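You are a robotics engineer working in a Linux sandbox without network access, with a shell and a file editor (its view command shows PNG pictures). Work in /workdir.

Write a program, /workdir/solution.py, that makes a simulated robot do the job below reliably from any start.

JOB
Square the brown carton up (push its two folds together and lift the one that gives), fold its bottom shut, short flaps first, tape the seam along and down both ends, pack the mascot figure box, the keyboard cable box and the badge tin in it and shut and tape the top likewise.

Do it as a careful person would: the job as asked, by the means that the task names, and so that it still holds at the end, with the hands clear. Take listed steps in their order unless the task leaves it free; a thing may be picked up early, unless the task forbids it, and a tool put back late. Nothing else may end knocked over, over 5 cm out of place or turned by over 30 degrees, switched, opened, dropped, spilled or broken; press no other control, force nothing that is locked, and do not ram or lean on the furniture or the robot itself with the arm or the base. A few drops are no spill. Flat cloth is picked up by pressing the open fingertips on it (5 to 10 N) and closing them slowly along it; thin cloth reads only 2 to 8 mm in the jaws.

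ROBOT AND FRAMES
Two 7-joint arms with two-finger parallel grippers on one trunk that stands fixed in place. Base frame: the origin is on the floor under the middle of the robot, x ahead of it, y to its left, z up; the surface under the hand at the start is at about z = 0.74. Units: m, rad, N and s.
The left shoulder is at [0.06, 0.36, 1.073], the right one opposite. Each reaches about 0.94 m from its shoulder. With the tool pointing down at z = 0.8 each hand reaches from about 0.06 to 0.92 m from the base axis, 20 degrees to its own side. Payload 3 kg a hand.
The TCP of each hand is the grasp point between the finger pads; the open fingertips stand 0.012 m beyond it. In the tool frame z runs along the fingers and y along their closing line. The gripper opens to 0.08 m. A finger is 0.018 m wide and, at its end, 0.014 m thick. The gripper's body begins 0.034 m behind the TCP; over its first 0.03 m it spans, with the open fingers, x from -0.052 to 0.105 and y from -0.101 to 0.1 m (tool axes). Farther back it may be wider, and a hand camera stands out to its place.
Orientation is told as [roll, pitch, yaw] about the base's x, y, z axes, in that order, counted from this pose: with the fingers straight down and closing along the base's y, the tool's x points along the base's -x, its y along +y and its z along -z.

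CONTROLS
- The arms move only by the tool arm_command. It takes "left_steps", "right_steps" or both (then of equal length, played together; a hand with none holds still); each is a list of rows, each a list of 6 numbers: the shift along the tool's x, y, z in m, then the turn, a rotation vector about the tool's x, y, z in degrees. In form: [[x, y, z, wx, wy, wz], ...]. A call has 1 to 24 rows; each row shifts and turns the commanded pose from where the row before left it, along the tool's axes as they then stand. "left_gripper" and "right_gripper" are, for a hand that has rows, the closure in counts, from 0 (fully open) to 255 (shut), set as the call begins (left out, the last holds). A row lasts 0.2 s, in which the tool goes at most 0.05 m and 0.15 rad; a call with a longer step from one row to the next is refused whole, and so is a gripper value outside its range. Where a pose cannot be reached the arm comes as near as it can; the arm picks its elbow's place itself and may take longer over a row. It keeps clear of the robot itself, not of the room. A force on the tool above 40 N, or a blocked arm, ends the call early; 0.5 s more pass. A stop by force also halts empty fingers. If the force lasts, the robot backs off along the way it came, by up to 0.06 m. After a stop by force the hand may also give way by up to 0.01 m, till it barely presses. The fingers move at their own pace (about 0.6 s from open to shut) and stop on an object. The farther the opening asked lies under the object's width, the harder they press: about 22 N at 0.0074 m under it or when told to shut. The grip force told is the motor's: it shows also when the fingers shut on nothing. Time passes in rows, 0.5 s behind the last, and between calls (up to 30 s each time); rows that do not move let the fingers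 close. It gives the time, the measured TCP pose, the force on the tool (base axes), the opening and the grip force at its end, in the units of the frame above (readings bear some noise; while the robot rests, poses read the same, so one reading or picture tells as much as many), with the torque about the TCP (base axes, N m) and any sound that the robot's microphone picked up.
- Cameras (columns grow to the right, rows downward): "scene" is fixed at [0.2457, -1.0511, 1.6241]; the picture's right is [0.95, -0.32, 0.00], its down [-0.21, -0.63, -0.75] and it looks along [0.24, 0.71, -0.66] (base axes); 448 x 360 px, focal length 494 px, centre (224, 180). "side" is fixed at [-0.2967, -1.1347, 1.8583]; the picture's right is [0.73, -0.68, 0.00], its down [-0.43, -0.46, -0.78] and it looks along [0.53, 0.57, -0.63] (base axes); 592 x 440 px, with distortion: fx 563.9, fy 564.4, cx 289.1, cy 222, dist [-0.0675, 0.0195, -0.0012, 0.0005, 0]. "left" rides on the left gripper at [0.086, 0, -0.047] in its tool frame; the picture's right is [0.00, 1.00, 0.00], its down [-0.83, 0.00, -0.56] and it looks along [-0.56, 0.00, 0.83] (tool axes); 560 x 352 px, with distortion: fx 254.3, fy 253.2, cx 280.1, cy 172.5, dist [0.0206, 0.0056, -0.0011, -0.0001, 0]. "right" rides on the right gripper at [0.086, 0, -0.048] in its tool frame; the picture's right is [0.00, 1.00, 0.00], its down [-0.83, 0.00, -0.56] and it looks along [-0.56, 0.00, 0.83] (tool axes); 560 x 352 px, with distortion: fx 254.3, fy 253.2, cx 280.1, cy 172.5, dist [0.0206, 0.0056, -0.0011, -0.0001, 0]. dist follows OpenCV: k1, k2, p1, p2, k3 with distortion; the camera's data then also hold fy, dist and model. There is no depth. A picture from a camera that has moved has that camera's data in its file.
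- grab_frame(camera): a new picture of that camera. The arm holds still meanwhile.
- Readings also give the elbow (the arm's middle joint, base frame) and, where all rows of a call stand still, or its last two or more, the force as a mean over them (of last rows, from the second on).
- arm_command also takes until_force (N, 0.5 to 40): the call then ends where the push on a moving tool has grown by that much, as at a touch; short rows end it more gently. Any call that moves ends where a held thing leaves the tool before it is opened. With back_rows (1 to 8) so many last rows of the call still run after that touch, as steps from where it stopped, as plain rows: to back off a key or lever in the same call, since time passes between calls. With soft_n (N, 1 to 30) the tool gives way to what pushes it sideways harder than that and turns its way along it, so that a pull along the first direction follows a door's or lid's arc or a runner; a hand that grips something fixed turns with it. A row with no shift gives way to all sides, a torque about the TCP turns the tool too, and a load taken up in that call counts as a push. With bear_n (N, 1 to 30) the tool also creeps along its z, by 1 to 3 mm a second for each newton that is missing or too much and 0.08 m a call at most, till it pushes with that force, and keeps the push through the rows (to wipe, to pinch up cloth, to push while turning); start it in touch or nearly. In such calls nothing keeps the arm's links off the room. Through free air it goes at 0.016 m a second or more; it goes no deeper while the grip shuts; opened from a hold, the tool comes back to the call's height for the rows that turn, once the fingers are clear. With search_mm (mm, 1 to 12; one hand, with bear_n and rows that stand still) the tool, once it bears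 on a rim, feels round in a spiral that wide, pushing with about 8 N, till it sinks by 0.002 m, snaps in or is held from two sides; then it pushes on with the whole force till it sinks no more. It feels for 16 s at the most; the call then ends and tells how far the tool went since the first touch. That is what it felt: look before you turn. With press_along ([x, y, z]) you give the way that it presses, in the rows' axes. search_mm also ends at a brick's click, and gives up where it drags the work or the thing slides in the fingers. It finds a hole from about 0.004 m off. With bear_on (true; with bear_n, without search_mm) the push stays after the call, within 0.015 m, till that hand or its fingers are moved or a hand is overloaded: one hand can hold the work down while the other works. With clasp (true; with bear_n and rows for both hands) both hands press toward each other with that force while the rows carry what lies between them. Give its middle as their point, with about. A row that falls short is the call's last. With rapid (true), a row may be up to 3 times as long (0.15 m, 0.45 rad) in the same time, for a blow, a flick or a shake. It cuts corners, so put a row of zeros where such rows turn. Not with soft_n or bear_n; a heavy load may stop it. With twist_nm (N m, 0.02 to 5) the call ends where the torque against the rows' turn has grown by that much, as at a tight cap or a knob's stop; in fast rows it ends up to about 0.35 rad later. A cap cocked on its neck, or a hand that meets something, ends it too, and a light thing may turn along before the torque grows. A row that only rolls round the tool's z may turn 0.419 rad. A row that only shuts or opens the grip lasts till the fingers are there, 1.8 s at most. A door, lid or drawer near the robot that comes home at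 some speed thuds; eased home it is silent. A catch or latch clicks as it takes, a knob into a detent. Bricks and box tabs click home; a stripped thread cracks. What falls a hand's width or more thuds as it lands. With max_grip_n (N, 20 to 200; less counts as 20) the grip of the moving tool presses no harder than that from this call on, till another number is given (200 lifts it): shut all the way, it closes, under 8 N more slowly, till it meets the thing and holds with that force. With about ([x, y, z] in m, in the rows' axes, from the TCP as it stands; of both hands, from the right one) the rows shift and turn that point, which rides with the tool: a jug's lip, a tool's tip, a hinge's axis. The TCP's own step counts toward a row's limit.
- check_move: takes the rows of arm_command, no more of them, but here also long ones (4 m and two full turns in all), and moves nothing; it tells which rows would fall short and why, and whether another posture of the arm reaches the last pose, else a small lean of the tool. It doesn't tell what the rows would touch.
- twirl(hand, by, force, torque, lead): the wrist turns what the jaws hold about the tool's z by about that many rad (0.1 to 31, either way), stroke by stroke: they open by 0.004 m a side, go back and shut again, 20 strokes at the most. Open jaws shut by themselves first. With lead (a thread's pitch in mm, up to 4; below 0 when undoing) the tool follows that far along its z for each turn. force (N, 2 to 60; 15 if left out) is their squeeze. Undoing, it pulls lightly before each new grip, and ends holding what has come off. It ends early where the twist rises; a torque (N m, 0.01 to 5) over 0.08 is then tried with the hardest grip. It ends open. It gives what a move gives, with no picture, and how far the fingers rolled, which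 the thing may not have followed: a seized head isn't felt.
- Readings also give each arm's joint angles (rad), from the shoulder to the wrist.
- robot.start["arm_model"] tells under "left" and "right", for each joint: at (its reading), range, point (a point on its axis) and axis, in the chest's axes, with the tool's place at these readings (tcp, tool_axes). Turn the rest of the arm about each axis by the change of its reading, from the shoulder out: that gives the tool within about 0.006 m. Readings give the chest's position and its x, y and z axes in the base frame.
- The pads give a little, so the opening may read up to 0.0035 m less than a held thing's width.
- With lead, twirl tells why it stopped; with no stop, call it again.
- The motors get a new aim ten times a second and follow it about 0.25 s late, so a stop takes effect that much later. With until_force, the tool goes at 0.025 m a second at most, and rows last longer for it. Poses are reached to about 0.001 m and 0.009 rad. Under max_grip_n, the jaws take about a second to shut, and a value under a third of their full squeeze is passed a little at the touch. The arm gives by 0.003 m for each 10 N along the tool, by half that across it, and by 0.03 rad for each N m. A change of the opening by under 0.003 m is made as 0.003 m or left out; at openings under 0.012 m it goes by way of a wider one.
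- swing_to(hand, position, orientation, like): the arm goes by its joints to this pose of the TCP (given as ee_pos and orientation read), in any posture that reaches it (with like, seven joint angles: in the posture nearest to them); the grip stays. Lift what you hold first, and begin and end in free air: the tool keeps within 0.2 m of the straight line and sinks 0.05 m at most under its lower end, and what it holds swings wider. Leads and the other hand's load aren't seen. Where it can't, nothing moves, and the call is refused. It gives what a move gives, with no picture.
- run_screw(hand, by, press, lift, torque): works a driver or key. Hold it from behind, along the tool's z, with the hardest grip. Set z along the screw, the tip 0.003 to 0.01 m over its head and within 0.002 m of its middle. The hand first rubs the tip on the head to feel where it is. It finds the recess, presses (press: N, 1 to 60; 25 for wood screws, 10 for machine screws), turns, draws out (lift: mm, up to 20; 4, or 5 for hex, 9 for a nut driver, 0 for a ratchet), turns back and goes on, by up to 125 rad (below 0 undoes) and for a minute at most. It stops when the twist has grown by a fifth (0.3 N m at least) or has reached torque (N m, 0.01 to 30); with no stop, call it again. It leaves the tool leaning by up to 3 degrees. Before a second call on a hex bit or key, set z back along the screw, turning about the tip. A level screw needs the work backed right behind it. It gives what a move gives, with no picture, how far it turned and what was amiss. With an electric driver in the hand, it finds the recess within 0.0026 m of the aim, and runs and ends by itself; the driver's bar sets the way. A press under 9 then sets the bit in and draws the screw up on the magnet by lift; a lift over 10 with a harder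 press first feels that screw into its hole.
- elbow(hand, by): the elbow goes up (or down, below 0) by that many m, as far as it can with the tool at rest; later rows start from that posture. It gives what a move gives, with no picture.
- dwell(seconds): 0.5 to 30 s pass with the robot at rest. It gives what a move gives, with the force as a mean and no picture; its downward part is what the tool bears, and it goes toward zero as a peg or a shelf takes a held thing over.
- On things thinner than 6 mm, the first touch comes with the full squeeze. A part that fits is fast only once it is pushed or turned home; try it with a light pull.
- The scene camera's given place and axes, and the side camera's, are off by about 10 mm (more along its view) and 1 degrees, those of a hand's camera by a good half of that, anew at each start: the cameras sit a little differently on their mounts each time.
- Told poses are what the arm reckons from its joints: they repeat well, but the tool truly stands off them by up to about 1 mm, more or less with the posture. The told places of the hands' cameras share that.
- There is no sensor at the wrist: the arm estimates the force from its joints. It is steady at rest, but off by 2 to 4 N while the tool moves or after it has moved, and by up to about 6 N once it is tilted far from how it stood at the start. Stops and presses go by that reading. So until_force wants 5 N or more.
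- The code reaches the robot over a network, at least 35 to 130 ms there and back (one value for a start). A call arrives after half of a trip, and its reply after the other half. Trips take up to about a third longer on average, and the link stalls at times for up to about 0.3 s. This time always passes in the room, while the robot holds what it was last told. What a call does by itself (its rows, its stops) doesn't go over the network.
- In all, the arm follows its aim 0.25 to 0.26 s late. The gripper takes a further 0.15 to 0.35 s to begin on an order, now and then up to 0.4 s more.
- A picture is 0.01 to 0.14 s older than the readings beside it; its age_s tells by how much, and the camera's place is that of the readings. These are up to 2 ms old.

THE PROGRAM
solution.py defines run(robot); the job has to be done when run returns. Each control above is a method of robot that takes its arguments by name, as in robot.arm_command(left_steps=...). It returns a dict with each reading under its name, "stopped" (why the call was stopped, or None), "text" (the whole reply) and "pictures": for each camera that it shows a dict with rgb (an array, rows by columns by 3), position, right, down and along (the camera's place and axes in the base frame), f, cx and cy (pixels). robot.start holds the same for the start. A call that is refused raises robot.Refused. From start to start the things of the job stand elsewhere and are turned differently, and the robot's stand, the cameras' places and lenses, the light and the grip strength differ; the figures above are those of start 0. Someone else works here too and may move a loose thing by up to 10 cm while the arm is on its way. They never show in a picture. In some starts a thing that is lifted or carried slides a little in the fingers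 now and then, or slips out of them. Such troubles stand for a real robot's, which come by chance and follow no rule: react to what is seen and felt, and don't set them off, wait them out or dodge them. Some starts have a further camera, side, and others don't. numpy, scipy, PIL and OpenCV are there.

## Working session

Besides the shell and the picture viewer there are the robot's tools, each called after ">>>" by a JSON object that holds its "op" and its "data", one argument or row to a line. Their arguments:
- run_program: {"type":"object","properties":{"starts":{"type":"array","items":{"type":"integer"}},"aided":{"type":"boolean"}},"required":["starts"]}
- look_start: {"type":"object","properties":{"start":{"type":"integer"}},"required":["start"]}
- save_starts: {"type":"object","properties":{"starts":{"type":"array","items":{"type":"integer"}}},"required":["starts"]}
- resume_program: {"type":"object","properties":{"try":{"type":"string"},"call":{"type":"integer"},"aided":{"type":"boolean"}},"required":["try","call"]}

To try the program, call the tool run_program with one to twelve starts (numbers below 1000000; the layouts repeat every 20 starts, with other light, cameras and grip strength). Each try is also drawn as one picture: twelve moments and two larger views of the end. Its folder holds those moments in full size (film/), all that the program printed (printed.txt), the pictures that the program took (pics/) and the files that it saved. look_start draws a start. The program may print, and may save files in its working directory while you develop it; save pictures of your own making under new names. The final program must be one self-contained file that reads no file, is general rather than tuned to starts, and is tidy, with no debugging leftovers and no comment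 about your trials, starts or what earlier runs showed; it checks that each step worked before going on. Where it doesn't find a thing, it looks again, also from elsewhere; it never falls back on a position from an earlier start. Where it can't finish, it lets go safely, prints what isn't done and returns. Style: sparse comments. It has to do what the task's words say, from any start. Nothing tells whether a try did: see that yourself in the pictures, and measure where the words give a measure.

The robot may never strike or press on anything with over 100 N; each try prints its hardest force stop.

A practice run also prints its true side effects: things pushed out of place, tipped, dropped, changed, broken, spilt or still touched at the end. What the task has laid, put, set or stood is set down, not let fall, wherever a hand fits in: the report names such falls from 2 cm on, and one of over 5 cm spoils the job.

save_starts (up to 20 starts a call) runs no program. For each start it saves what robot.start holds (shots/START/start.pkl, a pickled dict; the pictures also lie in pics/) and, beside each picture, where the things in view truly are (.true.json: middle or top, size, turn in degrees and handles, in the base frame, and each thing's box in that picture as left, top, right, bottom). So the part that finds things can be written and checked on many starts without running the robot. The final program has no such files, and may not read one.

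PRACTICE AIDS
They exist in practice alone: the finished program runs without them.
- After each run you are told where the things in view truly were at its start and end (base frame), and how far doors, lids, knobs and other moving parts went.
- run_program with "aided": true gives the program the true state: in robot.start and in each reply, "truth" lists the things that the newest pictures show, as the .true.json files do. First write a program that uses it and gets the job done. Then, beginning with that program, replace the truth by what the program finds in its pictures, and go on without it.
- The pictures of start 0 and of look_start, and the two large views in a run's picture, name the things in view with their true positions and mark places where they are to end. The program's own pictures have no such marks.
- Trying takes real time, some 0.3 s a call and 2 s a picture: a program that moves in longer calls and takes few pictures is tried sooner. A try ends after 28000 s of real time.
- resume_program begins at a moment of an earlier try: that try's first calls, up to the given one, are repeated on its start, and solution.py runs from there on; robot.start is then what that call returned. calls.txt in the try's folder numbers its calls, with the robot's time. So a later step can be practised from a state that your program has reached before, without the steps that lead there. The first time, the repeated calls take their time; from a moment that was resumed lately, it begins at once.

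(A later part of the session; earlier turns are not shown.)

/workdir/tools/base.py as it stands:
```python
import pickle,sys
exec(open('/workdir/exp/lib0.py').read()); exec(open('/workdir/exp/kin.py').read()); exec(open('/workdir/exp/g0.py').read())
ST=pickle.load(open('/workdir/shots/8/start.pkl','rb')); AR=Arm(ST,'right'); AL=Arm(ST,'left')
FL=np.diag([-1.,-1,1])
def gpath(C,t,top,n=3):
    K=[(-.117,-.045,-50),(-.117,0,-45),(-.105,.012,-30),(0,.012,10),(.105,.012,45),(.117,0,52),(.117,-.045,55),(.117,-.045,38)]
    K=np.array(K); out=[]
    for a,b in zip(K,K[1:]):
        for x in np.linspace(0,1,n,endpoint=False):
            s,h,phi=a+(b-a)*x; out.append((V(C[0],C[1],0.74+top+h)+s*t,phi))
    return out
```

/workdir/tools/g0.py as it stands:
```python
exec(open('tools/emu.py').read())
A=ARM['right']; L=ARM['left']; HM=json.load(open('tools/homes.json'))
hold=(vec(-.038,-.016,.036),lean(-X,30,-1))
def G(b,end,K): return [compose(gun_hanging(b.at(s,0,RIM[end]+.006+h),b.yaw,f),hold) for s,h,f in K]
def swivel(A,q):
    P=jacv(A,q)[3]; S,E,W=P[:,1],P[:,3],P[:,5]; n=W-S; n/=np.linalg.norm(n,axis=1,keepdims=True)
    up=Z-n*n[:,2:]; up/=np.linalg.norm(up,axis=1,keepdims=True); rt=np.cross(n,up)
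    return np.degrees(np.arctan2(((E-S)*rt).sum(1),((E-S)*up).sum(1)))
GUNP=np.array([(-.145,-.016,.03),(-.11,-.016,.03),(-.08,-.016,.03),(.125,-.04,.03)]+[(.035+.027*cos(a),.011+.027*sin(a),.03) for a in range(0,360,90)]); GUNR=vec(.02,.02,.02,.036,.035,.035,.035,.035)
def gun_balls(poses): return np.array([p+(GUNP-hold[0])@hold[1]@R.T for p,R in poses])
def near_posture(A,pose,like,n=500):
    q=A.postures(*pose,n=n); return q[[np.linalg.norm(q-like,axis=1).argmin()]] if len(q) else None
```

```bash
cd /workdir; cat src/base.py src/shapes.py
```

```text
"""Squares a flat carton up, shuts and tapes its bottom, packs three things, shuts and tapes its top."""
from functools import partial

import cv2
import numpy as np
from scipy.optimize import least_squares
from scipy.spatial.transform import Rotation

X, Y, Z = np.eye(3)
HANDS = ('left', 'right')
SIDE = {'left': 1, 'right': -1}
DOWN = np.diag([-1.0, 1.0, -1.0])
TIP = 0.012
OPEN, SHUT = 0, 255
SHOULDER = {h: np.array([0.06, 0.36 * s, 1.073]) for h, s in SIDE.items()}
TABLE, CLEAR = 0.74, 1.08


class Trouble(Exception):
    pass


# ---------------------------------------------------------------- geometry

def vec(*values):
    return np.array(values, float)


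def unit(v):
    return v / np.linalg.norm(v)


def cos(deg):
    return np.cos(np.radians(deg))


def sin(deg):
    return np.sin(np.radians(deg))


def rot(axis, deg):
    return Rotation.from_rotvec(unit(axis) * np.radians(deg)).as_matrix()


def heading(deg):
    return vec(cos(deg), sin(deg), 0)


def bearing(v):
    return np.degrees(np.arctan2(v[1], v[0]))


def wrap(deg, period=360):
    return (deg + period / 2) % period - period / 2


def frame(z, x=None, y=None):
    z = unit(z)
    x = unit(np.cross(y, z) if x is None else x - z * (x @ z))
    return np.column_stack([x, np.cross(z, x), z])


def down(yaw=0):
    return rot(Z, yaw) @ DOWN


def lean(toward, deg, camera=1):
    """Tool pointing down, its wrist leaning `toward`; the camera on that side (1) or opposite (-1)."""
    return frame(-cos(deg) * Z - sin(deg) * toward, x=camera * (cos(deg) * toward - sin(deg) * Z))


def touching(point, normal, R):
    """Pose in which the fingertips' foremost edge lies on a surface."""
    return point - R @ vec(-0.009 * np.clip(8 * normal @ R[:, 0], -1, 1), 0, TIP), R


def shifted(pose, by):
    return pose[0] + by, pose[1]


def angle_between(a, b):
    return Rotation.from_matrix(a[1].T @ b[1]).magnitude()


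def between(a, b, n):
    turn = Rotation.from_matrix(a[1].T @ b[1]).as_rotvec()
    return [(a[0] + (b[0] - a[0]) * k, a[1] @ Rotation.from_rotvec(turn * k).as_matrix())
            for k in np.arange(1, n + 1) / n]


def ramp(keys, steps):
    """Rows of numbers through the keys, no column changing by more than its step."""
    keys = np.array(keys, float)
    out = [keys[0]]
    for a, b in zip(keys, keys[1:]):
        n = max(1, int(np.ceil(np.max(np.abs(b - a) / steps))))
        out += [a + (b - a) * k / n for k in range(1, n + 1)]
    return out


def counts(opening):
    return int(round(255 * (1 - opening / 0.08)))


# ---------------------------------------------------------------- the arms

class Arms:
    def __init__(self, robot):
        self.robot = robot
        self.now = robot.start
        self.heard = ''
        self.aim = {h: self.pose(h) for h in HANDS}

    def pose(self, hand):
        R = Rotation.from_euler('xyz', self.now[hand + '_orientation']).as_matrix() @ DOWN
        return vec(*self.now[hand + '_ee_pos']), R

    def force(self, hand):
        return vec(*self.now[hand + '_force'])

    def width(self, hand):
        return self.now[hand + '_width']

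    def call(self, name, **args):
        try:
            reply = getattr(self.robot, name)(**args)
        except self.robot.Refused as refusal:
            raise Trouble(str(refusal)) from refusal
        if 'left_ee_pos' in reply:
            self.now = reply
        self.heard += str(reply.get('heard', ''))
        return reply

    def rows(self, start, poses):
        out = []
        for (p0, R0), (p1, R1) in zip([start] + poses, poses):
            turn = Rotation.from_matrix(R0.T @ R1).as_rotvec(degrees=True)
            out.append([float(v) for v in np.r_[R0.T @ (p1 - p0), turn]])
        return out

    def move(self, step=0.045, grip=None, must=True, left=None, right=None, **options):
        """Takes the hands together through their poses; tells whether they got to the end."""
        goals = {h: g if isinstance(g, list) else [g] for h, g in zip(HANDS, (left, right)) if g is not None}
        paths = {h: [self.aim[h]] for h in goals}
        for k in range(max(map(len, goals.values()))):
            legs = {h: (paths[h][-1], g[min(k, len(g) - 1)]) for h, g in goals.items()}
            n = max(max(np.linalg.norm(b[0] - a[0]) / step, angle_between(a, b) / 0.14) for a, b in legs.values())
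            for h, (a, b) in legs.items():
                paths[h] += between(a, b, max(1, int(np.ceil(n - 1e-6))))
        for i in range(1, len(next(iter(paths.values()))), 24):
            args = {h + '_steps': self.rows(p[i - 1], p[i:i + 24]) for h, p in paths.items()}
            args.update({h + '_gripper': g for h, g in (grip or {}).items()})
            reply = self.call('arm_command', **args, **options)
            why = reply['stopped'] or next((k for k in reply if 'out of reach' in k), None)
            for h, p in paths.items():
                self.aim[h] = self.pose(h) if why else p[i:i + 24][-1]
            if why and must:
                raise Trouble(why)
            if why:
                return False
        return True

    def play(self, moments, step=0.045, **options):
        return self.move(step, **{h: [m[h] for m in moments] for h in moments[0]}, **options)

    def lag(self, hand):
        """How far what the hand touches keeps it from its aim."""
        return self.pose(hand)[0] - self.aim[hand][0]

    def rise(self, height, *hands):
        low = {h: (vec(*self.aim[h][0][:2], height), self.aim[h][1]) for h in hands or HANDS if self.aim[h][0][2] < height}
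        if low:
            self.move(**low)

    def grip(self, **args):
        closure = {h: args.pop(h) for h in HANDS if h in args}
        self.move(grip=closure, **{h: [self.aim[h]] * 2 for h in closure}, **args)

    def pressed_apart(self, direction):
        return abs((self.lag('left') - self.lag('right')) @ direction)

    def holds(self, hand, width):
        return 0.45 * width < self.width(hand) < width + 0.006

    def swing(self, hand, pose, wrist=None, swivel=0):
        """Goes by the joints, so as to arrive with the elbow up and the wrist as asked or unwound."""
        toward = bearing(pose[0] - SHOULDER[hand])
        spin = wrap(SIDE[hand] * (bearing(-pose[1][:, 0]) - toward) + 45) - 45
        like = (swivel - SIDE[hand] * np.radians(toward), 0.2, -swivel, 2.2, *(wrist or (0, 0.9, np.radians(spin))))
        try:
            reply = self.call('swing_to', hand=hand, position=pose[0].tolist(), like=[float(v) for v in like],
                              orientation=Rotation.from_matrix(pose[1] @ DOWN).as_euler('xyz').tolist())
        except Trouble:
            note('REFUSED', hand)
            return self.move(**{hand: pose})
        self.aim[hand] = self.pose(hand) if reply['stopped'] else pose
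        if reply['stopped']:
            raise Trouble(reply['stopped'])

    def travel(self, wrist=None, grip=None, **poses):
        """Up clear of everything, across and down to the poses."""
        self.rise(CLEAR, *poses)
        for h in sorted(poses, key=lambda h: SIDE[h] * (self.aim[h][0] - poses[h][0])[1]):
            above = vec(*poses[h][0][:2], max(poses[h][0][2], CLEAR)), poses[h][1]
            if np.linalg.norm(above[0] - self.aim[h][0]) > 0.04 or angle_between(above, self.aim[h]) > 0.2:
                self.swing(h, above, wrist)
        self.move(grip=grip, **poses)


# ---------------------------------------------------------------- the things, and the hands' poses on them

HALF_LONG, HALF_WIDE, WALL, FLAP, BOARD = 0.105, 0.075, 0.101, 0.076, 0.0036
END, FACE = HALF_LONG + BOARD, HALF_WIDE + BOARD
HINGE = HALF_WIDE + BOARD / 2
RIM = {'bottom': 0.173, 'top': 0.099}
ITEMS = {'mascot figure box': (0.110, 0.052, 0.042), 'keyboard cable box': (0.100, 0.050, 0.032),
         'badge tin': (0.054, 0.054, 0.030)}
ITEM_COLOURS = dict(zip(ITEMS, ('purple', 'teal', 'red')))
TRAY = (0.150, 0.300, 0.006)
# in the frame of the lying tape gun: x toward its nose, z up from the table
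ROLL, ROLLER, HANDLE = vec(0.035, 0.011, 0.03), vec(0.1415, -0.049, 0.029), vec(-0.038, -0.016, 0.036)
GUN_LEAN, HANDLE_WIDTH, TAPING_YAW = 26, 0.022, 123


class Place:
    """A spot on the table with a heading u (v is to the left of u), and what is known of the thing there."""

    def __init__(self, x, y, yaw, **traits):
        self.x, self.y, self.yaw = x, y, yaw
        self.__dict__.update(traits)
        self.u, self.v = heading(yaw), heading(yaw + 90)
        self.spot = np.array([[x, y, yaw]], float)

    def at(self, u=0, v=0, z=0):
        return vec(self.x, self.y, TABLE + z) + u * self.u + v * self.v

    def moved(self, u=0, v=0, turn=0):
        return Place(*self.at(u, v)[:2], self.yaw + turn)

    def toward(self, other, k):
        return Place(self.x + k * (other.x - self.x), self.y + k * (other.y - self.y),
                     self.yaw + k * wrap(other.yaw - self.yaw))

    def gap(self, other, period=360):
        return np.hypot(self.x - other.x, self.y - other.y) + 0.002 * abs(wrap(self.yaw - other.yaw, period))


ORIGIN = Place(0, 0, 0)


CAMERA_AT = vec(0.086, 0, -0.0475)
CAMERA_AXES = np.column_stack([Y, unit(vec(-0.8264, 0, -0.563)), unit(vec(-0.563, 0, 0.8264))])


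def viewing(eye, target, yaw):
    """Hand pose that puts its camera at eye, looking at target, the hand turned by yaw."""
    along = unit(target - eye)
    right = heading(yaw + 90)
    right = unit(right - along * (right @ along))
    R = np.column_stack([right, np.cross(along, right), along]) @ CAMERA_AXES.T
    return eye - R @ CAMERA_AT, R


def on_flat(spot, height):
    """Both hands upright, either side of a spot whose heading runs from the left hand to the right."""
    return {h: touching(spot.at(-0.1 * s, 0, 2 * BOARD + height), Z, lean(-s * spot.u, 0)) for h, s in SIDE.items()}


def squeeze(flat, angle, rock, left_lean, right_lean, press):
    """Hands on the two folds of the carton, opened by angle and rocked onto its lower crease."""
    crease, u = flat.at(0.03, 0, 0.0033), flat.u
    press -= 0.0033 * min(1, angle / 60)
    left, right = lean(-u, left_lean), lean(u, right_lean)
    return {'left': (crease + 2 * HALF_LONG * (sin(rock) * Z - cos(rock) * u) + press * u
                     + left @ vec(0.009, 0, -0.011), left),
            'right': (crease + 2 * HALF_WIDE * (sin(angle - rock) * Z + cos(angle - rock) * u) - press * u
                      + right @ vec(0.009, 0, -0.0085), right)}


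SQUEEZE = ((2, 0, 0, -12, 0.009), (12, 0, 0, -11, 0.009), (40, 0, 0, 0, 0.002), (60, 12, 5, 0, 0.001),
           (90, 32, 12, 0, 0), (128, 54, 27, 10, 0), (133, 52, 38, 25, 0), (135, 45.6, 50, 45, 0.003))


def upend(place, height, turn, spread=0):
    """Hands on the fully squeezed carton, its middle over the place and turned toward standing."""
    angle, rock, left_lean, right_lean, press = SQUEEZE[-1]
    middle = sum(p for p, _ in squeeze(place, *SQUEEZE[-1]).values()) / 2
    ease = 250 * spread
    K = rot(-place.u, turn)
    hands = squeeze(place, angle, rock, left_lean - ease, right_lean - ease, press - spread)
    return {h: (place.at(z=height) + K @ (p - middle), K @ R) for h, (p, R) in hands.items()}


def over_near_flap(box, rim, above=0):
    return box.at(0, HINGE, rim + FLAP - 0.014 + above), lean(box.u, 0)


def on_short_flaps(box, rim, inward, height):
    """One open finger of each hand on a short flap."""
    hands = {}
    for h, s in SIDE.items():
        R = rot(box.v, 10 * s) @ frame(-Z, y=box.u)
        hands[h] = box.at(s * (0.107 - inward), 0, rim + height) - R @ vec(0, -s * 0.04, TIP), R
    return hands


def across_short_flaps(box, rim, height):
    return touching(box.at(0, 0.03, rim + height), Z, lean(box.v, 0))


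def pinching_long_flap(box, rim, hand, angle, back=0):
    """The left hand takes the far flap, the right hand the near one, each from its own end."""
    s = SIDE[hand]
    K = rot(box.u, -s * angle)
    return box.at(0, -s * HINGE, rim + 0.004) + K @ (0.062 * Z + s * (0.093 + back) * box.u), K @ lean(s * box.u, 72, -1)


def on_long_flaps(box, rim, angle, above=0):
    """Shut fingers of the left hand on the outer face of the far flap, of the right hand on the near one."""
    out = HINGE + 0.012 - 0.052 * sin(angle)
    return {h: touching(box.at(0.055 * s, -s * out, rim + 0.006 + 0.052 * cos(angle) + above), Z, lean(s * box.u, 22))
            for h, s in SIDE.items()}


def on_seam(box, rim, along, height):
    return touching(box.at(along, 0, rim + 0.006 + height), Z, lean(box.u, 13))


def at_walls(place, half, rim, slant, gap, height=0):
    """Open fingers against two opposite walls, half from the middle along the place's heading."""
    return {h: touching(place.at(s * (half + gap), 0, rim - 0.028 + height), s * place.u, lean(s * place.u, slant))
            for h, s in SIDE.items()}


def compose(a, b):
    return a[0] + a[1] @ b[0], a[1] @ b[1]


def on_handle(angle, slid=vec(0, 0, 0), sag=0):
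    """Pose of the hand in the frame of the tape gun."""
    return HANDLE + slid, rot(Z, -sag) @ lean(-X, angle, -1)


def gun_lying(gun, above=0):
    return gun.at(z=above), rot(Z, gun.yaw)


def rolling(box, along, height, tilt):
    """Pose of the tape gun with its roller over the seam's line and its handle tilted toward the travel."""
    R = rot(Z, box.yaw + 90) @ rot(X, tilt) @ rot(Y, 90)
    return box.at(along, 0, RIM[box.up] + 0.006 + height) - R @ ROLLER, R


def clasp(place, height, roll, left_gap, right_gap):
    """Fingertips on both end walls: the left pair turns the carton, the right tip is its pivot."""
    point, u = place.at(z=height), place.u
    pivot = lean(rot(Z, 8) @ -u, 77, -1)
    corner = vec(0.009, 0.008 * np.sign(pivot[:, 1] @ u), TIP)
    return {'left': touching(point + (END + left_gap) * u, u, rot(u, roll) @ lean(u, 77, -1)),
            'right': (point - (END + right_gap) * u - pivot @ corner, pivot)}


def on_item(item, slant, depth, yaw):
    toward = heading(yaw)
    return item.at(z=item.base + item.size[2] - depth) + (item.size[0] / 2 - 0.008) * toward * (slant > 0), lean(toward, slant)


def in_box(box, tilt, along, height):
    """The near flap passes between the hand and its camera."""
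    return box.at(along, HINGE - 0.038, height), rot(-box.v, tilt) @ rot(box.u, 18) @ frame(-Z, y=box.u)


# ---------------------------------------------------------------- room on the table

def lattice(low, high, step=0.02):
    axes = [np.linspace(a, b, 1 + int(np.ceil((b - a) / step))) for a, b in zip(low, high)]
    return np.stack(np.meshgrid(*axes), -1).reshape(-1, len(axes))


HAND_POINTS = np.vstack([lattice(*corners) for corners in (
    ((-0.009, -0.04, -0.034), (0.009, 0.04, TIP)), ((-0.022, -0.1, -0.034), (0.022, 0.1, -0.034)),
    ((-0.03, -0.1, -0.1), (0.03, 0.1, -0.046)),
    ((-0.052, -0.017, -0.08), (-0.04, 0.017, -0.042)), ((0.072, -0.02, -0.075), (0.108, 0.02, -0.042)),
    ((-0.04, -0.04, -0.3), (0.04, 0.04, -0.11)))])


def hand_points(*poses):
    poses = [q for pose in poses for q in (pose.values() if isinstance(pose, dict) else [pose])]
    return np.vstack([p + HAND_POINTS @ R.T for p, R in poses])


def outline(half_u, half_v):
    points = lattice((-half_u, -half_v, TABLE + 0.003), (half_u, half_v, TABLE + 0.003))
    return points[(np.abs(points[:, :2]) > vec(half_u, half_v) - 0.001).any(1)]


def underside(*clouds):
    points = np.vstack(clouds)
    points = points[np.argsort(points[:, 2])]
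    return points[np.unique(np.round(points[:, :2] / 0.012), axis=0, return_index=True)[1]]


def solid(place, size, base=0, radius=0, tilt=0):
    R = np.column_stack([place.u, place.v, Z]) @ rot(X, tilt)
    return place.at(z=base) + R[:, 2] * size[2] / 2, R, vec(*size) / 2 - vec(radius, radius, 0), radius


def gun_solids(gun):
    return [solid(gun.moved(-0.088, -0.016), (0.13, 0.02, 0.044)), solid(gun.moved(*ROLL[:2]), (0.108, 0.108, 0.055), radius=0.054),
            solid(gun.moved(0.11, -0.035), (0.09, 0.055, 0.056))]


def leaflet_solid(foot):
    return solid(foot.moved(0, 0.002), (0.42, 0.004, 0.285), tilt=-20)


def item_solid(name, item):
    return solid(item, item.size, item.base, item.size[0] / 2 if 'tin' in name else 0)


def distance(points, solids):
    least = np.full(points.shape[:-1], 1.0, np.float32)
    for centre, R, half, radius in solids:
        q = np.abs((points - centre.astype(np.float32)) @ R.astype(np.float32)) - half.astype(np.float32)
        side = np.hypot(np.maximum(q[..., 0], 0), np.maximum(q[..., 1], 0)) + np.minimum(q[..., :2].max(-1), 0) - radius
        least = np.minimum(least, np.hypot(np.maximum(side, 0), np.maximum(q[..., 2], 0))
                           + np.minimum(np.maximum(side, q[..., 2]), 0))
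    return least


def spread(points, spots):
    """Points given about the origin, as they lie at each spot (x, y, yaw)."""
    c, s = cos(spots[:, 2:]), sin(spots[:, 2:])
    x, y, z = points.T
    return np.stack(np.broadcast_arrays(spots[:, :1] + c * x - s * y, spots[:, 1:2] + s * x + c * y, z), -1)


def room(shape, spots, solids):
    parts = np.array_split(spots, 1 + len(spots) // 200)
    return np.concatenate([distance(spread(shape, part).astype(np.float32), solids).min(1) for part in parts])


def leeway(moments, spots=ORIGIN.spot):
    """How far the wrists stay from being too near to, or too far from, their shoulders."""
    spans = []
    for h, (p, R) in [hand for moment in moments for hand in moment.items()]:
        tcp, wrist = spread(np.array([p, p - 0.207 * R[:, 2]]), spots).transpose(1, 0, 2)
        axis, arm = (tcp - wrist) / 0.207, wrist - SHOULDER[h]
        spans.append(np.hypot((arm * axis).sum(1), np.linalg.norm(np.cross(arm, axis), axis=1) - 0.088))
    return np.minimum(np.min(spans, 0) - 0.24, 0.7 - np.max(spans, 0))


def in_reach(moments, spots):
    margins = leeway(moments, spots)
    return spots[margins >= min(0, margins.max())]
```

```bash
cd /workdir; cat src/view.py src/sight.py
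```

```text
# ---------------------------------------------------------------- pictures

# ranges of log(red / green) and log(blue / green), counted from the table top's
COLOURS = {'brown': ((0.035, 0.62), (-1.2, 0.05)), 'red': ((0.36, 3), (-0.12, 0.6)), 'purple': ((-0.2, 0.4), (0.5, 3)),
           'teal': ((-3, -0.4), (0, 1)), 'plain': ((-0.3, -0.07), (0.12, 0.48)), 'orange': ((0.16, 0.7), (-1.5, -0.16))}


class View:
    """An undistorted picture from a hand's camera."""

    def __init__(self, hand, picture, opening=0.08):
        self.hand = hand
        self.focal, self.centre = vec(picture['f'], picture.get('fy', picture['f'])), vec(picture['cx'], picture['cy'])
        lens = np.array([[self.focal[0], 0, self.centre[0]], [0, self.focal[1], self.centre[1]], [0, 0, 1]])
        self.size = picture['rgb'].shape[1::-1]
        maps = cv2.initUndistortRectifyMap(lens, vec(*picture.get('dist', (0, 0, 0, 0))), None, lens, self.size, cv2.CV_32FC1)
        self.rgb = cv2.remap(np.ascontiguousarray(picture['rgb']), *maps, cv2.INTER_CUBIC, borderMode=cv2.BORDER_REPLICATE)
        self.smooth = cv2.GaussianBlur(self.rgb.astype(np.float32), (0, 0), 0.8)
        logs = np.log(cv2.GaussianBlur(self.smooth, (0, 0), 0.8) + 4)
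        self.tint = logs[..., ::2] - logs[..., 1:2]
        axes = np.column_stack([picture[k] for k in ('right', 'down', 'along')])
        self.told = self.eye, self.axes = vec(*picture['position']), Rotation.from_matrix(axes).as_matrix()
        rays = self.rays(np.stack(np.meshgrid(*map(np.arange, self.size)), -1))
        free = (rays[..., 1] < 0.29) | (np.abs(rays[..., 0]) < 5.1 * opening - 0.12)
        self.free = np.pad(free[4:-4, 4:-4], 4).astype(np.float32)

    def rays(self, pixels):
        return np.concatenate([(pixels - self.centre) / self.focal, np.ones_like(pixels[..., :1])], -1)

    def mounted(self, error):
        return self.told[0] + self.told[1] @ error[3:], self.told[1] @ Rotation.from_rotvec(error[:3]).as_matrix()

    def correct(self, error, table_tint):
        self.eye, self.axes = self.mounted(error)
        self.tint -= table_tint
        return self

    def project(self, points):
        q = (points - self.eye) @ self.axes
        return q[..., :2] / np.maximum(q[..., 2:], 1e-3) * self.focal + self.centre

    def sees(self, points, faces=()):
        """Which points are in the picture, clear of the fingers and not behind one of the faces."""
        seen = sample(self.free, self.project(points)) > 0.99
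        for corner, a, b in faces:
            normal, sight = np.cross(a, b), points - self.eye
            k = (corner - self.eye) @ normal / (sight @ normal + 1e-12)
            on = (self.eye + k[:, None] * sight - corner) @ np.linalg.pinv([a, b])
            seen &= ~((k < 0.985) & (np.abs(on - 0.5) < 0.5).all(1))
        return seen

    def mask(self, colour):
        low, high = np.transpose(COLOURS[colour])
        return ((self.tint > low) & (self.tint < high)).all(-1).astype(np.float32)

    def likeness(self, colour):
        """Highest on the borders of what has the colour, and lower within it."""
        mask = cv2.GaussianBlur(self.mask(colour), (0, 0), 2.2)
        return (0.4 * mask + 4.4 * np.hypot(*np.gradient(mask))) * self.free

    def edges_near(self, points, tangents, reach):
        """For each point of a line: the picture's normal, the best edge along it, and whether there is one."""
        pixels = self.project(points)
        along = self.project(points + 0.002 * tangents) - pixels
        along /= np.linalg.norm(along, axis=1, keepdims=True) + 1e-9
        normal, steps = along[:, ::-1] * (-1, 1), np.arange(-reach - 2, reach + 3)
        strip = pixels[:, None] + steps[:, None] * normal[:, None]
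        profile = np.mean([sample(self.smooth, strip + k * along[:, None]) for k in (-3, -1.5, 0, 1.5, 3)], 0)
        slope = (profile[:, 2:] - profile[:, :-2]) / (profile[:, 2:] + profile[:, :-2] + 30)
        strength = np.hypot(slope.mean(-1), 5 * slope.std(-1))
        before, here, after = strength[:, :-2], strength[:, 1:-1], strength[:, 2:]
        peak = (here >= before) & (here > after) & (here > 0.02)
        offsets = steps[2:-2] + (after - before) / np.maximum(4 * here - 2 * before - 2 * after, 1e-6)
        best = np.argmax(peak * np.sqrt(np.minimum(here, 0.12)) * np.exp(-0.7 * (steps[2:-2] / reach) ** 2), 1)
        rows = np.arange(len(points))
        return normal, pixels + offsets[rows, best, None] * normal, peak[rows, best]


def sample(image, pixels):
    flat = np.clip(pixels, -9, 9999).astype(np.float32).reshape(len(pixels), -1, 2)
    return cv2.remap(image, flat, None, cv2.INTER_LINEAR).reshape(pixels.shape[:-1] + image.shape[2:])


def mount_errors(views):
    """How each hand's camera truly sits, from the features that the views share."""
    sift, found = cv2.SIFT_create(2000, contrastThreshold=0.012, enable_precise_upscale=True), []
    for view in views:
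        grey = cv2.cvtColor(view.rgb, cv2.COLOR_RGB2GRAY)
        keys, marks = sift.detectAndCompute(cv2.convertScaleAbs(grey, alpha=130 / np.median(grey)), view.free.astype(np.uint8))
        found.append((view.rays(cv2.KeyPoint_convert(keys)), marks))
    pairs = [(i, j, found[i][0][a.queryIdx], found[j][0][a.trainIdx]) for i in range(len(views)) for j in range(i)
             for a, b in cv2.BFMatcher().knnMatch(found[i][1], found[j][1], k=2) if a.distance < 0.75 * b.distance]
    i, j, first, second = map(np.array, zip(*pairs))

    def misses(x):
        eyes, axes = map(np.array, zip(*[v.mounted(x.reshape(2, 6)[HANDS.index(v.hand)]) for v in views]))
        a, b, base = np.einsum('nij,nj->ni', axes[i], first), np.einsum('nij,nj->ni', axes[j], second), eyes[i] - eyes[j]
        na, nb = np.cross(base, a), np.cross(base, b)
        return views[0].focal[0] * (na * b).sum(1) / np.sqrt((na * na + nb * nb).sum(1))

    x = np.zeros(12)
    for scale in (4, 1.5, 0.5):
        x = least_squares(lambda x: np.r_[misses(x), x / 0.03], x, loss='cauchy', f_scale=scale, x_scale=0.01).x
    return dict(zip(HANDS, x.reshape(2, 6)))


def table_tint(views):
    points = lattice((0.42, -0.65, TABLE), (0.8, 0.45, TABLE), 0.01)
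    tints = np.vstack([sample(view.tint, view.project(points))[view.sees(points)] for view in views])
    crowd = (np.abs(tints[::50, None] - tints[::5]) < 0.025).all(2).sum(1)
    return np.median(tints[(np.abs(tints - tints[::50][np.argmax(crowd)]) < 0.035).all(1)], 0)


# ---------------------------------------------------------------- wire models: lines, and faces that may hide them

def loop(corners):
    return list(zip(corners, [*corners[1:], corners[0]]))


def circle(centre, radius):
    return loop([centre + radius * 1.003 * heading(a) for a in range(0, 360, 10)])


def block(size, base=0, middle=vec(0, 0, 0)):
    foot = [middle + vec(su * size[0] / 2, sv * size[1] / 2, base) for su, sv in ((1, 1), (-1, 1), (-1, -1), (1, -1))]
    up = size[2] * Z
    return (loop(foot) + loop([p + up for p in foot]) + [(p, p + up) for p in foot],
            [(p, q - p, up) for p, q in loop(foot)] + [(foot[0] + up, foot[1] - foot[0], foot[3] - foot[0])])


def flat_model():
    quarter = np.array([(0.181, 0, 0), (0.181, 0.05, 0), (0.1775, 0.051, 0), (0.1775, 0.1262, 0), (0, 0.1262, 0)]) + 0.008 * Z
    return [(quarter[k] * (u, v, 1), quarter[k + 1] * (u, v, 1)) for k in (0, 2, 3) for u in (1, -1) for v in (1, -1)], []


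def gun_model():
    top = vec(*ROLL[:2], 0.054)
    return circle(top, 0.037) + circle(top, 0.0535) + block((0.128, 0.02, 0.003), 0.039, vec(-0.0885, -0.016, 0))[0][4:8], []


def item_model(name, size, base):
    return (circle((base + size[2]) * Z, size[0] / 2), []) if 'tin' in name else block(size, base)


def leaflet_model():
    up = rot(X, -20) @ Z * 0.16
    left, right = vec(-0.21, 0, 0.001), vec(0.21, 0, 0.001)
    return [(left, right), (left, left + up), (right, right + up)], []


def carton_model(rim, skew, *angles):
    """Four lines for each flap (the short ones first), then the walls' lines."""
    lines, faces = [], []
    for side, angle in zip((X, -X, Y, -Y), angles):
        long = abs(side[1])
        hinge = side * (HINGE if long else END - BOARD / 2) + (rim + 0.004 * long) * Z
        half, out = np.cross(Z, side) * (END - 0.002 if long else HALF_WIDE - 0.002), FLAP * (cos(angle) * Z - sin(angle) * side)
        lines += loop([hinge - half, hinge + half, hinge + out + half, hinge + out - half])
        faces.append((hinge - half, 2 * half, out))
    walls = block((2 * END - 0.002, 2 * FACE - 0.002, rim + 0.003), 0.001)
    shear = np.array([X, heading(90 + skew), Z])
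    return np.array(lines + walls[0][:4] + walls[0][8:]) @ shear, np.array(faces + walls[1][:4]) @ shear


def tipped_model():
    """The open carton lying on a long wall, its shut end at the origin and its flaps along v."""
    lines, faces = (part @ rot(X, -90).T for part in carton_model(RIM['top'], 0, 0, 0, 0, 0))
    faces[:, 0] += FACE * Z
    return lines[showing((0, 0, 0, 0))] + FACE * Z, faces


def showing(angles):
    """Numbers of the carton model's lines that show as edges."""
    shut = min(angles[2:]) > 78
    return [4 * k + line for k, angle in enumerate(angles) for line in range(4)
            if not (line == 0 and angle < 25 or shut and (k < 2 or line == 2))] + list(range(16, 24))


def placed(model, x, y, yaw):
    lines, faces = (np.reshape(part, (-1, n, 3)) @ rot(Z, yaw).T for part, n in zip(model, (2, 3)))
    faces[:, 0] += (x, y, TABLE)
    return lines + (x, y, TABLE), faces


def stations(lines, spacing):
    """Evenly spaced stations on the lines: the line of each and how far along it."""
    ends = np.r_[0, np.cumsum(np.linalg.norm(lines[:, 1] - lines[:, 0], axis=1))]
    at = np.interp(np.arange(spacing / 2, ends[-1], spacing), ends, np.arange(len(ends)))
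    return at.astype(int), at[:, None] % 1


def points_on(lines, index, part):
    return lines[index, 0] * (1 - part) + lines[index, 1] * part


def sweep(views, colour, model, near, span, yaws, step=0.005):
    """The few places within span of near at which the model's level lines best match the colour's borders."""
    lines = np.array(model[0])
    lines = lines[np.abs(lines[:, 0, 2] - lines[:, 1, 2]) < 0.9 * np.linalg.norm(lines[:, 0] - lines[:, 1], axis=1)]
    points = points_on(lines, *stations(lines, np.ptp(lines) / 14))
    levels = np.round(points[:, 2] / 0.008).astype(int)
    margin, n = int(np.linalg.norm(points[:, :2], axis=1).max() / step) + 2, 2 * int(span / step) + 1
    axis = (np.arange(n + 2 * margin) - margin - n // 2) * step
    grid = near.at() + axis[:, None, None] * X + axis[:, None] * Y
    images = [np.dstack([view.likeness(colour), view.free]) for view in views]
    maps = {k: sum(sample(image, view.project(grid + points[levels == k, 2].mean() * Z)) for view, image in zip(views, images))
            for k in set(levels)}
    found = []
    for yaw in yaws:
        cells = np.round((points @ rot(Z, yaw).T)[:, :2] / step).astype(int) + margin
        total = sum(maps[k][i:i + n, j:j + n] for k, (i, j) in zip(levels, cells))
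        score = total[..., 0] / (total[..., 1] + 0.15 * len(points) * len(views))
        i, j = np.unravel_index(np.argmax(score), score.shape)
        found.append((score[i, j], Place(*grid[margin + i, margin + j, :2], yaw)))
    best = []
    for score, place in sorted(found, key=lambda f: -f[0]):
        if score > 0.85 * max(s for s, _ in found) and all(place.gap(other) > 0.025 for other in best):
            best.append(place)
    return best[:3]


def support(views, lines, faces, spacing=0.008):
    """How many of the stations in view lie on an edge of the pictures, and how many are in view."""
    index, part = stations(lines, spacing)
    points, tangents, counted = points_on(lines, index, part), directions(lines)[index], np.zeros(2)
    for view in views:
        seen = view.sees(points, faces)
        if seen.any():
            _, edges, found = view.edges_near(points[seen], tangents[seen], 2)
            counted += (found * np.exp(-((edges - view.project(points[seen])) ** 2).sum(1) / 8)).sum(), seen.sum()
    return counted


def directions(lines):
    spans = lines[:, 1] - lines[:, 0]
    return spans / np.linalg.norm(spans, axis=1, keepdims=True)


def fit(views, build, start, doubt, reaches=(7, 4, 2, 2)):
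    """Moves the model that build makes of its numbers onto the pictures' edges; gives the numbers and the share that matches."""
    x = start = vec(*start)
    index, part = stations(build(*x)[0], 0.008)
    for reach in reaches:
        lines, faces = build(*x)
        points, tangents, matches = points_on(lines, index, part), directions(lines)[index], []
        for view in views:
            seen = np.flatnonzero(view.sees(points, faces))
            if len(seen):
                normals, edges, found = view.edges_near(points[seen], tangents[seen], reach)
                matches.append((view, seen[found], normals[found], edges[found]))

        def misses(x):
            points = points_on(build(*x)[0], index, part)
            off = np.concatenate([[]] + [((view.project(points[k]) - edges) * normals).sum(1) for view, k, normals, edges in matches])
            return np.r_[(x - start) / doubt, 0.5 * off / (1 + (off / (0.6 + 0.25 * reach)) ** 2) ** 0.35]

        x = least_squares(misses, x, x_scale=doubt, max_nfev=8).x
    hits, seen = support(views, *build(*x))
    return x, hits / (seen + 5)


# ---------------------------------------------------------------- finding things

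# angles of the short and of the long flaps from upright
STATES = {'open': (0, 0), 'shorts': (61, 0), 'ajar': (86, 44), 'shut': (90, 90)}
MIDDLE, WHOLE_TABLE, NEARBY = Place(0.55, -0.12, 0), 0.55, 0.13
MATCH = 0.6


def locate(views, colour, model, near, span, yaws):
    """The best place for a rigid model, with the share of it that matches there."""
    seeds = sweep(views, colour, model, near, span, yaws) + [near] * (span <= NEARBY)
    fits = [fit(views, lambda *x: placed(model, *x), seed.spot[0], (0.02, 0.02, 10)) for seed in seeds]
    x, share = max(fits, key=lambda f: f[1], default=(near.spot[0], 0))
    note('share', colour, share)
    return Place(*x, share=share)


def if_sure(place, least=MATCH):
    return place if place.share > least else None


def brightness(views, points):
    seen = np.array([view.sees(points) for view in views])
    values = np.array([sample(view.smooth, view.project(points)).sum(1) for view in views])
    return (values * seen).sum(0) / np.maximum(seen.sum(0), 1e-6)


def find_table_edge(views):
    xs = np.arange(0.21, 0.5, 0.005)
    light = vec(*[np.median(brightness(views, lattice((x, -0.5, TABLE), (x, 0.3, TABLE), 0.01))) for x in xs])
    return xs[np.argmax(light[4:] - light[:-4])] + 0.025


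def find_leaflet(views):
    return if_sure(locate(views, 'plain', leaflet_model(), MIDDLE.moved(0.2), 0.35, range(-130, -49, 4)))


def find_tray(views):
    return if_sure(locate(views, 'plain', block(TRAY), MIDDLE.moved(0, 0.25), 0.35, range(0, 180, 5)))


def find_flat(views, near, span):
    """The heading of the flat carton runs from the fold that is nearer to the slits in its upper layer."""
    def slits(yaw):
        flat = Place(found.x, found.y, yaw)
        return min(brightness(views, np.array([flat.at(u, v, 0.01) for v in (-0.11, -0.09, -0.07, 0.07, 0.09, 0.11)])).mean()
                   for u in np.arange(-0.038, -0.021, 0.002))

    found = locate(views, 'brown', flat_model(), near, span, range(0, 180, 4))
    yaw = min((wrap(found.yaw + k + 90) - 90 for k in (0, 180)), key=slits)
    return if_sure(Place(found.x, found.y, yaw, share=found.share, up='flat'), 0.5)


def find_gun(views, near, span):
    return if_sure(locate(views, 'red', gun_model(), near, span, range(-180, 180, 4)))


def find_hold(view, hand):
    """Lean of the hand on the tape gun's handle and how far it has slid there, from the dark ring round the hub."""
    hub, radii = vec(*ROLL[:2], 0.054), np.arange(0.02, 0.054, 0.0002)
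    p, R = on_handle(GUN_LEAN + 2)
    points = hub + radii[:, None, None] * np.array([heading(a) for a in range(0, 360, 4)])
    pixels = view.project(hand[0] + (points - p) @ R @ hand[1].T)
    light = cv2.blur(sample(view.smooth, pixels).sum(-1), (1, 5)) + 10
    dark = light[10:-10] / np.minimum(light[:-20], light[20:])
    spokes = np.flatnonzero(dark.min(0) < 0.75)
    rays = view.rays(pixels[10 + dark.argmin(0)[spokes], spokes]) @ view.axes.T

    def misses(x):
        p, R = on_handle(x[0], x[1:])
        eye, sights = p + R @ hand[1].T @ (view.eye - hand[0]), rays @ hand[1] @ R.T
        off = (np.linalg.norm(eye + sights * (hub[2] - eye[2]) / sights[:, 2:] - hub, axis=1) - 0.037) / 0.0005
        return np.r_[(x - (GUN_LEAN + 2, 0, 0, 0)) / (8, 0.01, 0.005, 0.001), off / (1 + off ** 2) ** 0.35]

    best = least_squares(misses, vec(GUN_LEAN + 2, 0, 0, 0), x_scale=(1, 0.001, 0.001, 0.001))
    note('ring', best.x * (1, 1e3, 1e3, 1e3), (np.abs(best.fun[4:]) < 0.8).sum(), len(spokes))
    return (best.x[0], best.x[1:] * (1, 0, 1)) if (np.abs(best.fun[4:]) < 0.8).sum() > 30 else None


def find_item(views, near, span, name, tray):
    """The place has the size as the thing lies and the height of its foot."""
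    a, b, c = ITEMS[name]
    for size in [(a, b, c)] if 'tin' in name else [(a, b, c), (a, c, b)]:
        base, place = TRAY[2], near
        for width in (span, 0.02):
            place = locate(views, ITEM_COLOURS[name], item_model(name, size, base), place, width,
                           [0] if 'tin' in name else range(0, 180, 6))
            base = TRAY[2] * (not tray or distance(place.at(z=0.003), [solid(tray, TRAY)]) < 0.005)
        if if_sure(place):
            return Place(place.x, place.y, place.yaw * ('tin' not in name), size=size, base=base)
    return None


def shows_inside(colour, views, box):
    """Whether something of the colour is seen through the carton's mouth."""
    mouth = lattice((-0.1, -0.07, RIM['top']), (0.1, 0.07, RIM['top']), 0.003) @ rot(Z, box.yaw).T + box.at()
    area = max((sample(view.mask(colour), view.project(mouth)) * view.sees(mouth)).sum() for view in views) * 0.003 ** 2
    note('inside', colour, area * 1e6)
    return area > 0.0002


def flap_angle(views, x, rim, k):
    """Tries one flap at all angles."""
    def score(angle):
        lines, faces = placed(carton_model(rim, *x[3:4 + k], angle, *x[5 + k:]), *x[:3])
        hits, seen = support(views, lines[4 * k + 1:4 * k + 4:1 + (angle > 78 and k > 1)], faces)
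        facing = max(abs(unit(np.cross(*faces[k, 1:])) @ unit(view.eye - faces[k, 0])) for view in views)
        return (hits + 4) / (seen + 16) * min(1, 0.7 + 3 * facing) - 0.002 * abs(angle - x[4 + k])

    return max(range(-6, 93, 3), key=score)


def fit_box(views, rim, x, *reaches):
    shown = showing(x[4:])

    def build(x, y, yaw, *shape):
        lines, faces = placed(carton_model(rim, *shape), x, y, yaw)
        return lines[shown], faces

    return fit(views, build, x, (0.02, 0.02, 10, 4 if x[4] < 25 else 0.3, 2, 2, 2, 2), *reaches)


def find_standing(views, near, span, end, state):
    """The place has the angles of the flaps: the short ones at +u and -u, then the long ones at +v and -v."""
    rim, fits = RIM[end], [(np.zeros(8), 0)]
    for name in sorted(STATES, key=lambda name: name != state):
        angles = np.repeat(STATES[name], 2)
        model = carton_model(rim, 0, *angles)[0][showing(angles)], []
        for seed in sweep(views, 'brown', model, near, span, range(0, 180, 4))[:2]:
            fits.append(fit_box(views, rim, (*seed.spot[0], 0, *angles)))
            x = fits[-1][0].copy()
            for k in (2, 3, 0, 1):
                x[4 + k] = flap_angle(views, x, rim, k) if k > 1 or max(x[6:]) < 25 else 88
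            fits.append(fit_box(views, rim, (*x[:3], x[3] * (x[4] < 25), *x[4:]), (4, 2, 2)))
        x, share = max(fits, key=lambda f: f[1])
        if share > MATCH + 0.1:
            break
    note('share', end, share, x[3:])
    return if_sure(Place(*x[:3], share=share, up=end, flaps=x[4:]))


def find_carton(views, near, span, ways, state):
    """Each way that it may rest is 'flat', 'side', or the end that is up."""
    best = None
    for up in ways:
        if up == 'flat':
            found = find_flat(views, near, span)
        elif up == 'side':
            found = if_sure(locate(views, 'brown', tipped_model(), near, span + 0.05, range(40, 141, 4)))
        else:
            found = find_standing(views, near, span, up, state)
        if found and (not best or found.share > best.share):
            best = Place(found.x, found.y, found.yaw, share=found.share, up=up, flaps=getattr(found, 'flaps', None))
        if best and best.share > MATCH + 0.1:
            break
    return best


def shows_tape(views, box):
    """Whether tape runs from down the carton's right end wall to beyond the middle of the seam."""
    top = RIM[box.up] + 0.007
    faces = placed(block((2 * END, 2 * FACE, top)), *box.spot[0])[1]

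    def share(path):
        points = np.array([box.at(u, v, z) for u, z in path for v in (-0.008, 0.008)])
        return np.max([view.sees(points, faces) * sample(view.mask('orange'), view.project(points)) for view in views], 0).mean()

    seam, wall = share([(u, top) for u in np.arange(-0.102, 0.01, 0.002)]), share([(-END, top - z) for z in np.arange(0.01, 0.045, 0.002)])
    note('tape', seam, wall)
    return seam > 0.94 and wall > 0.8
```

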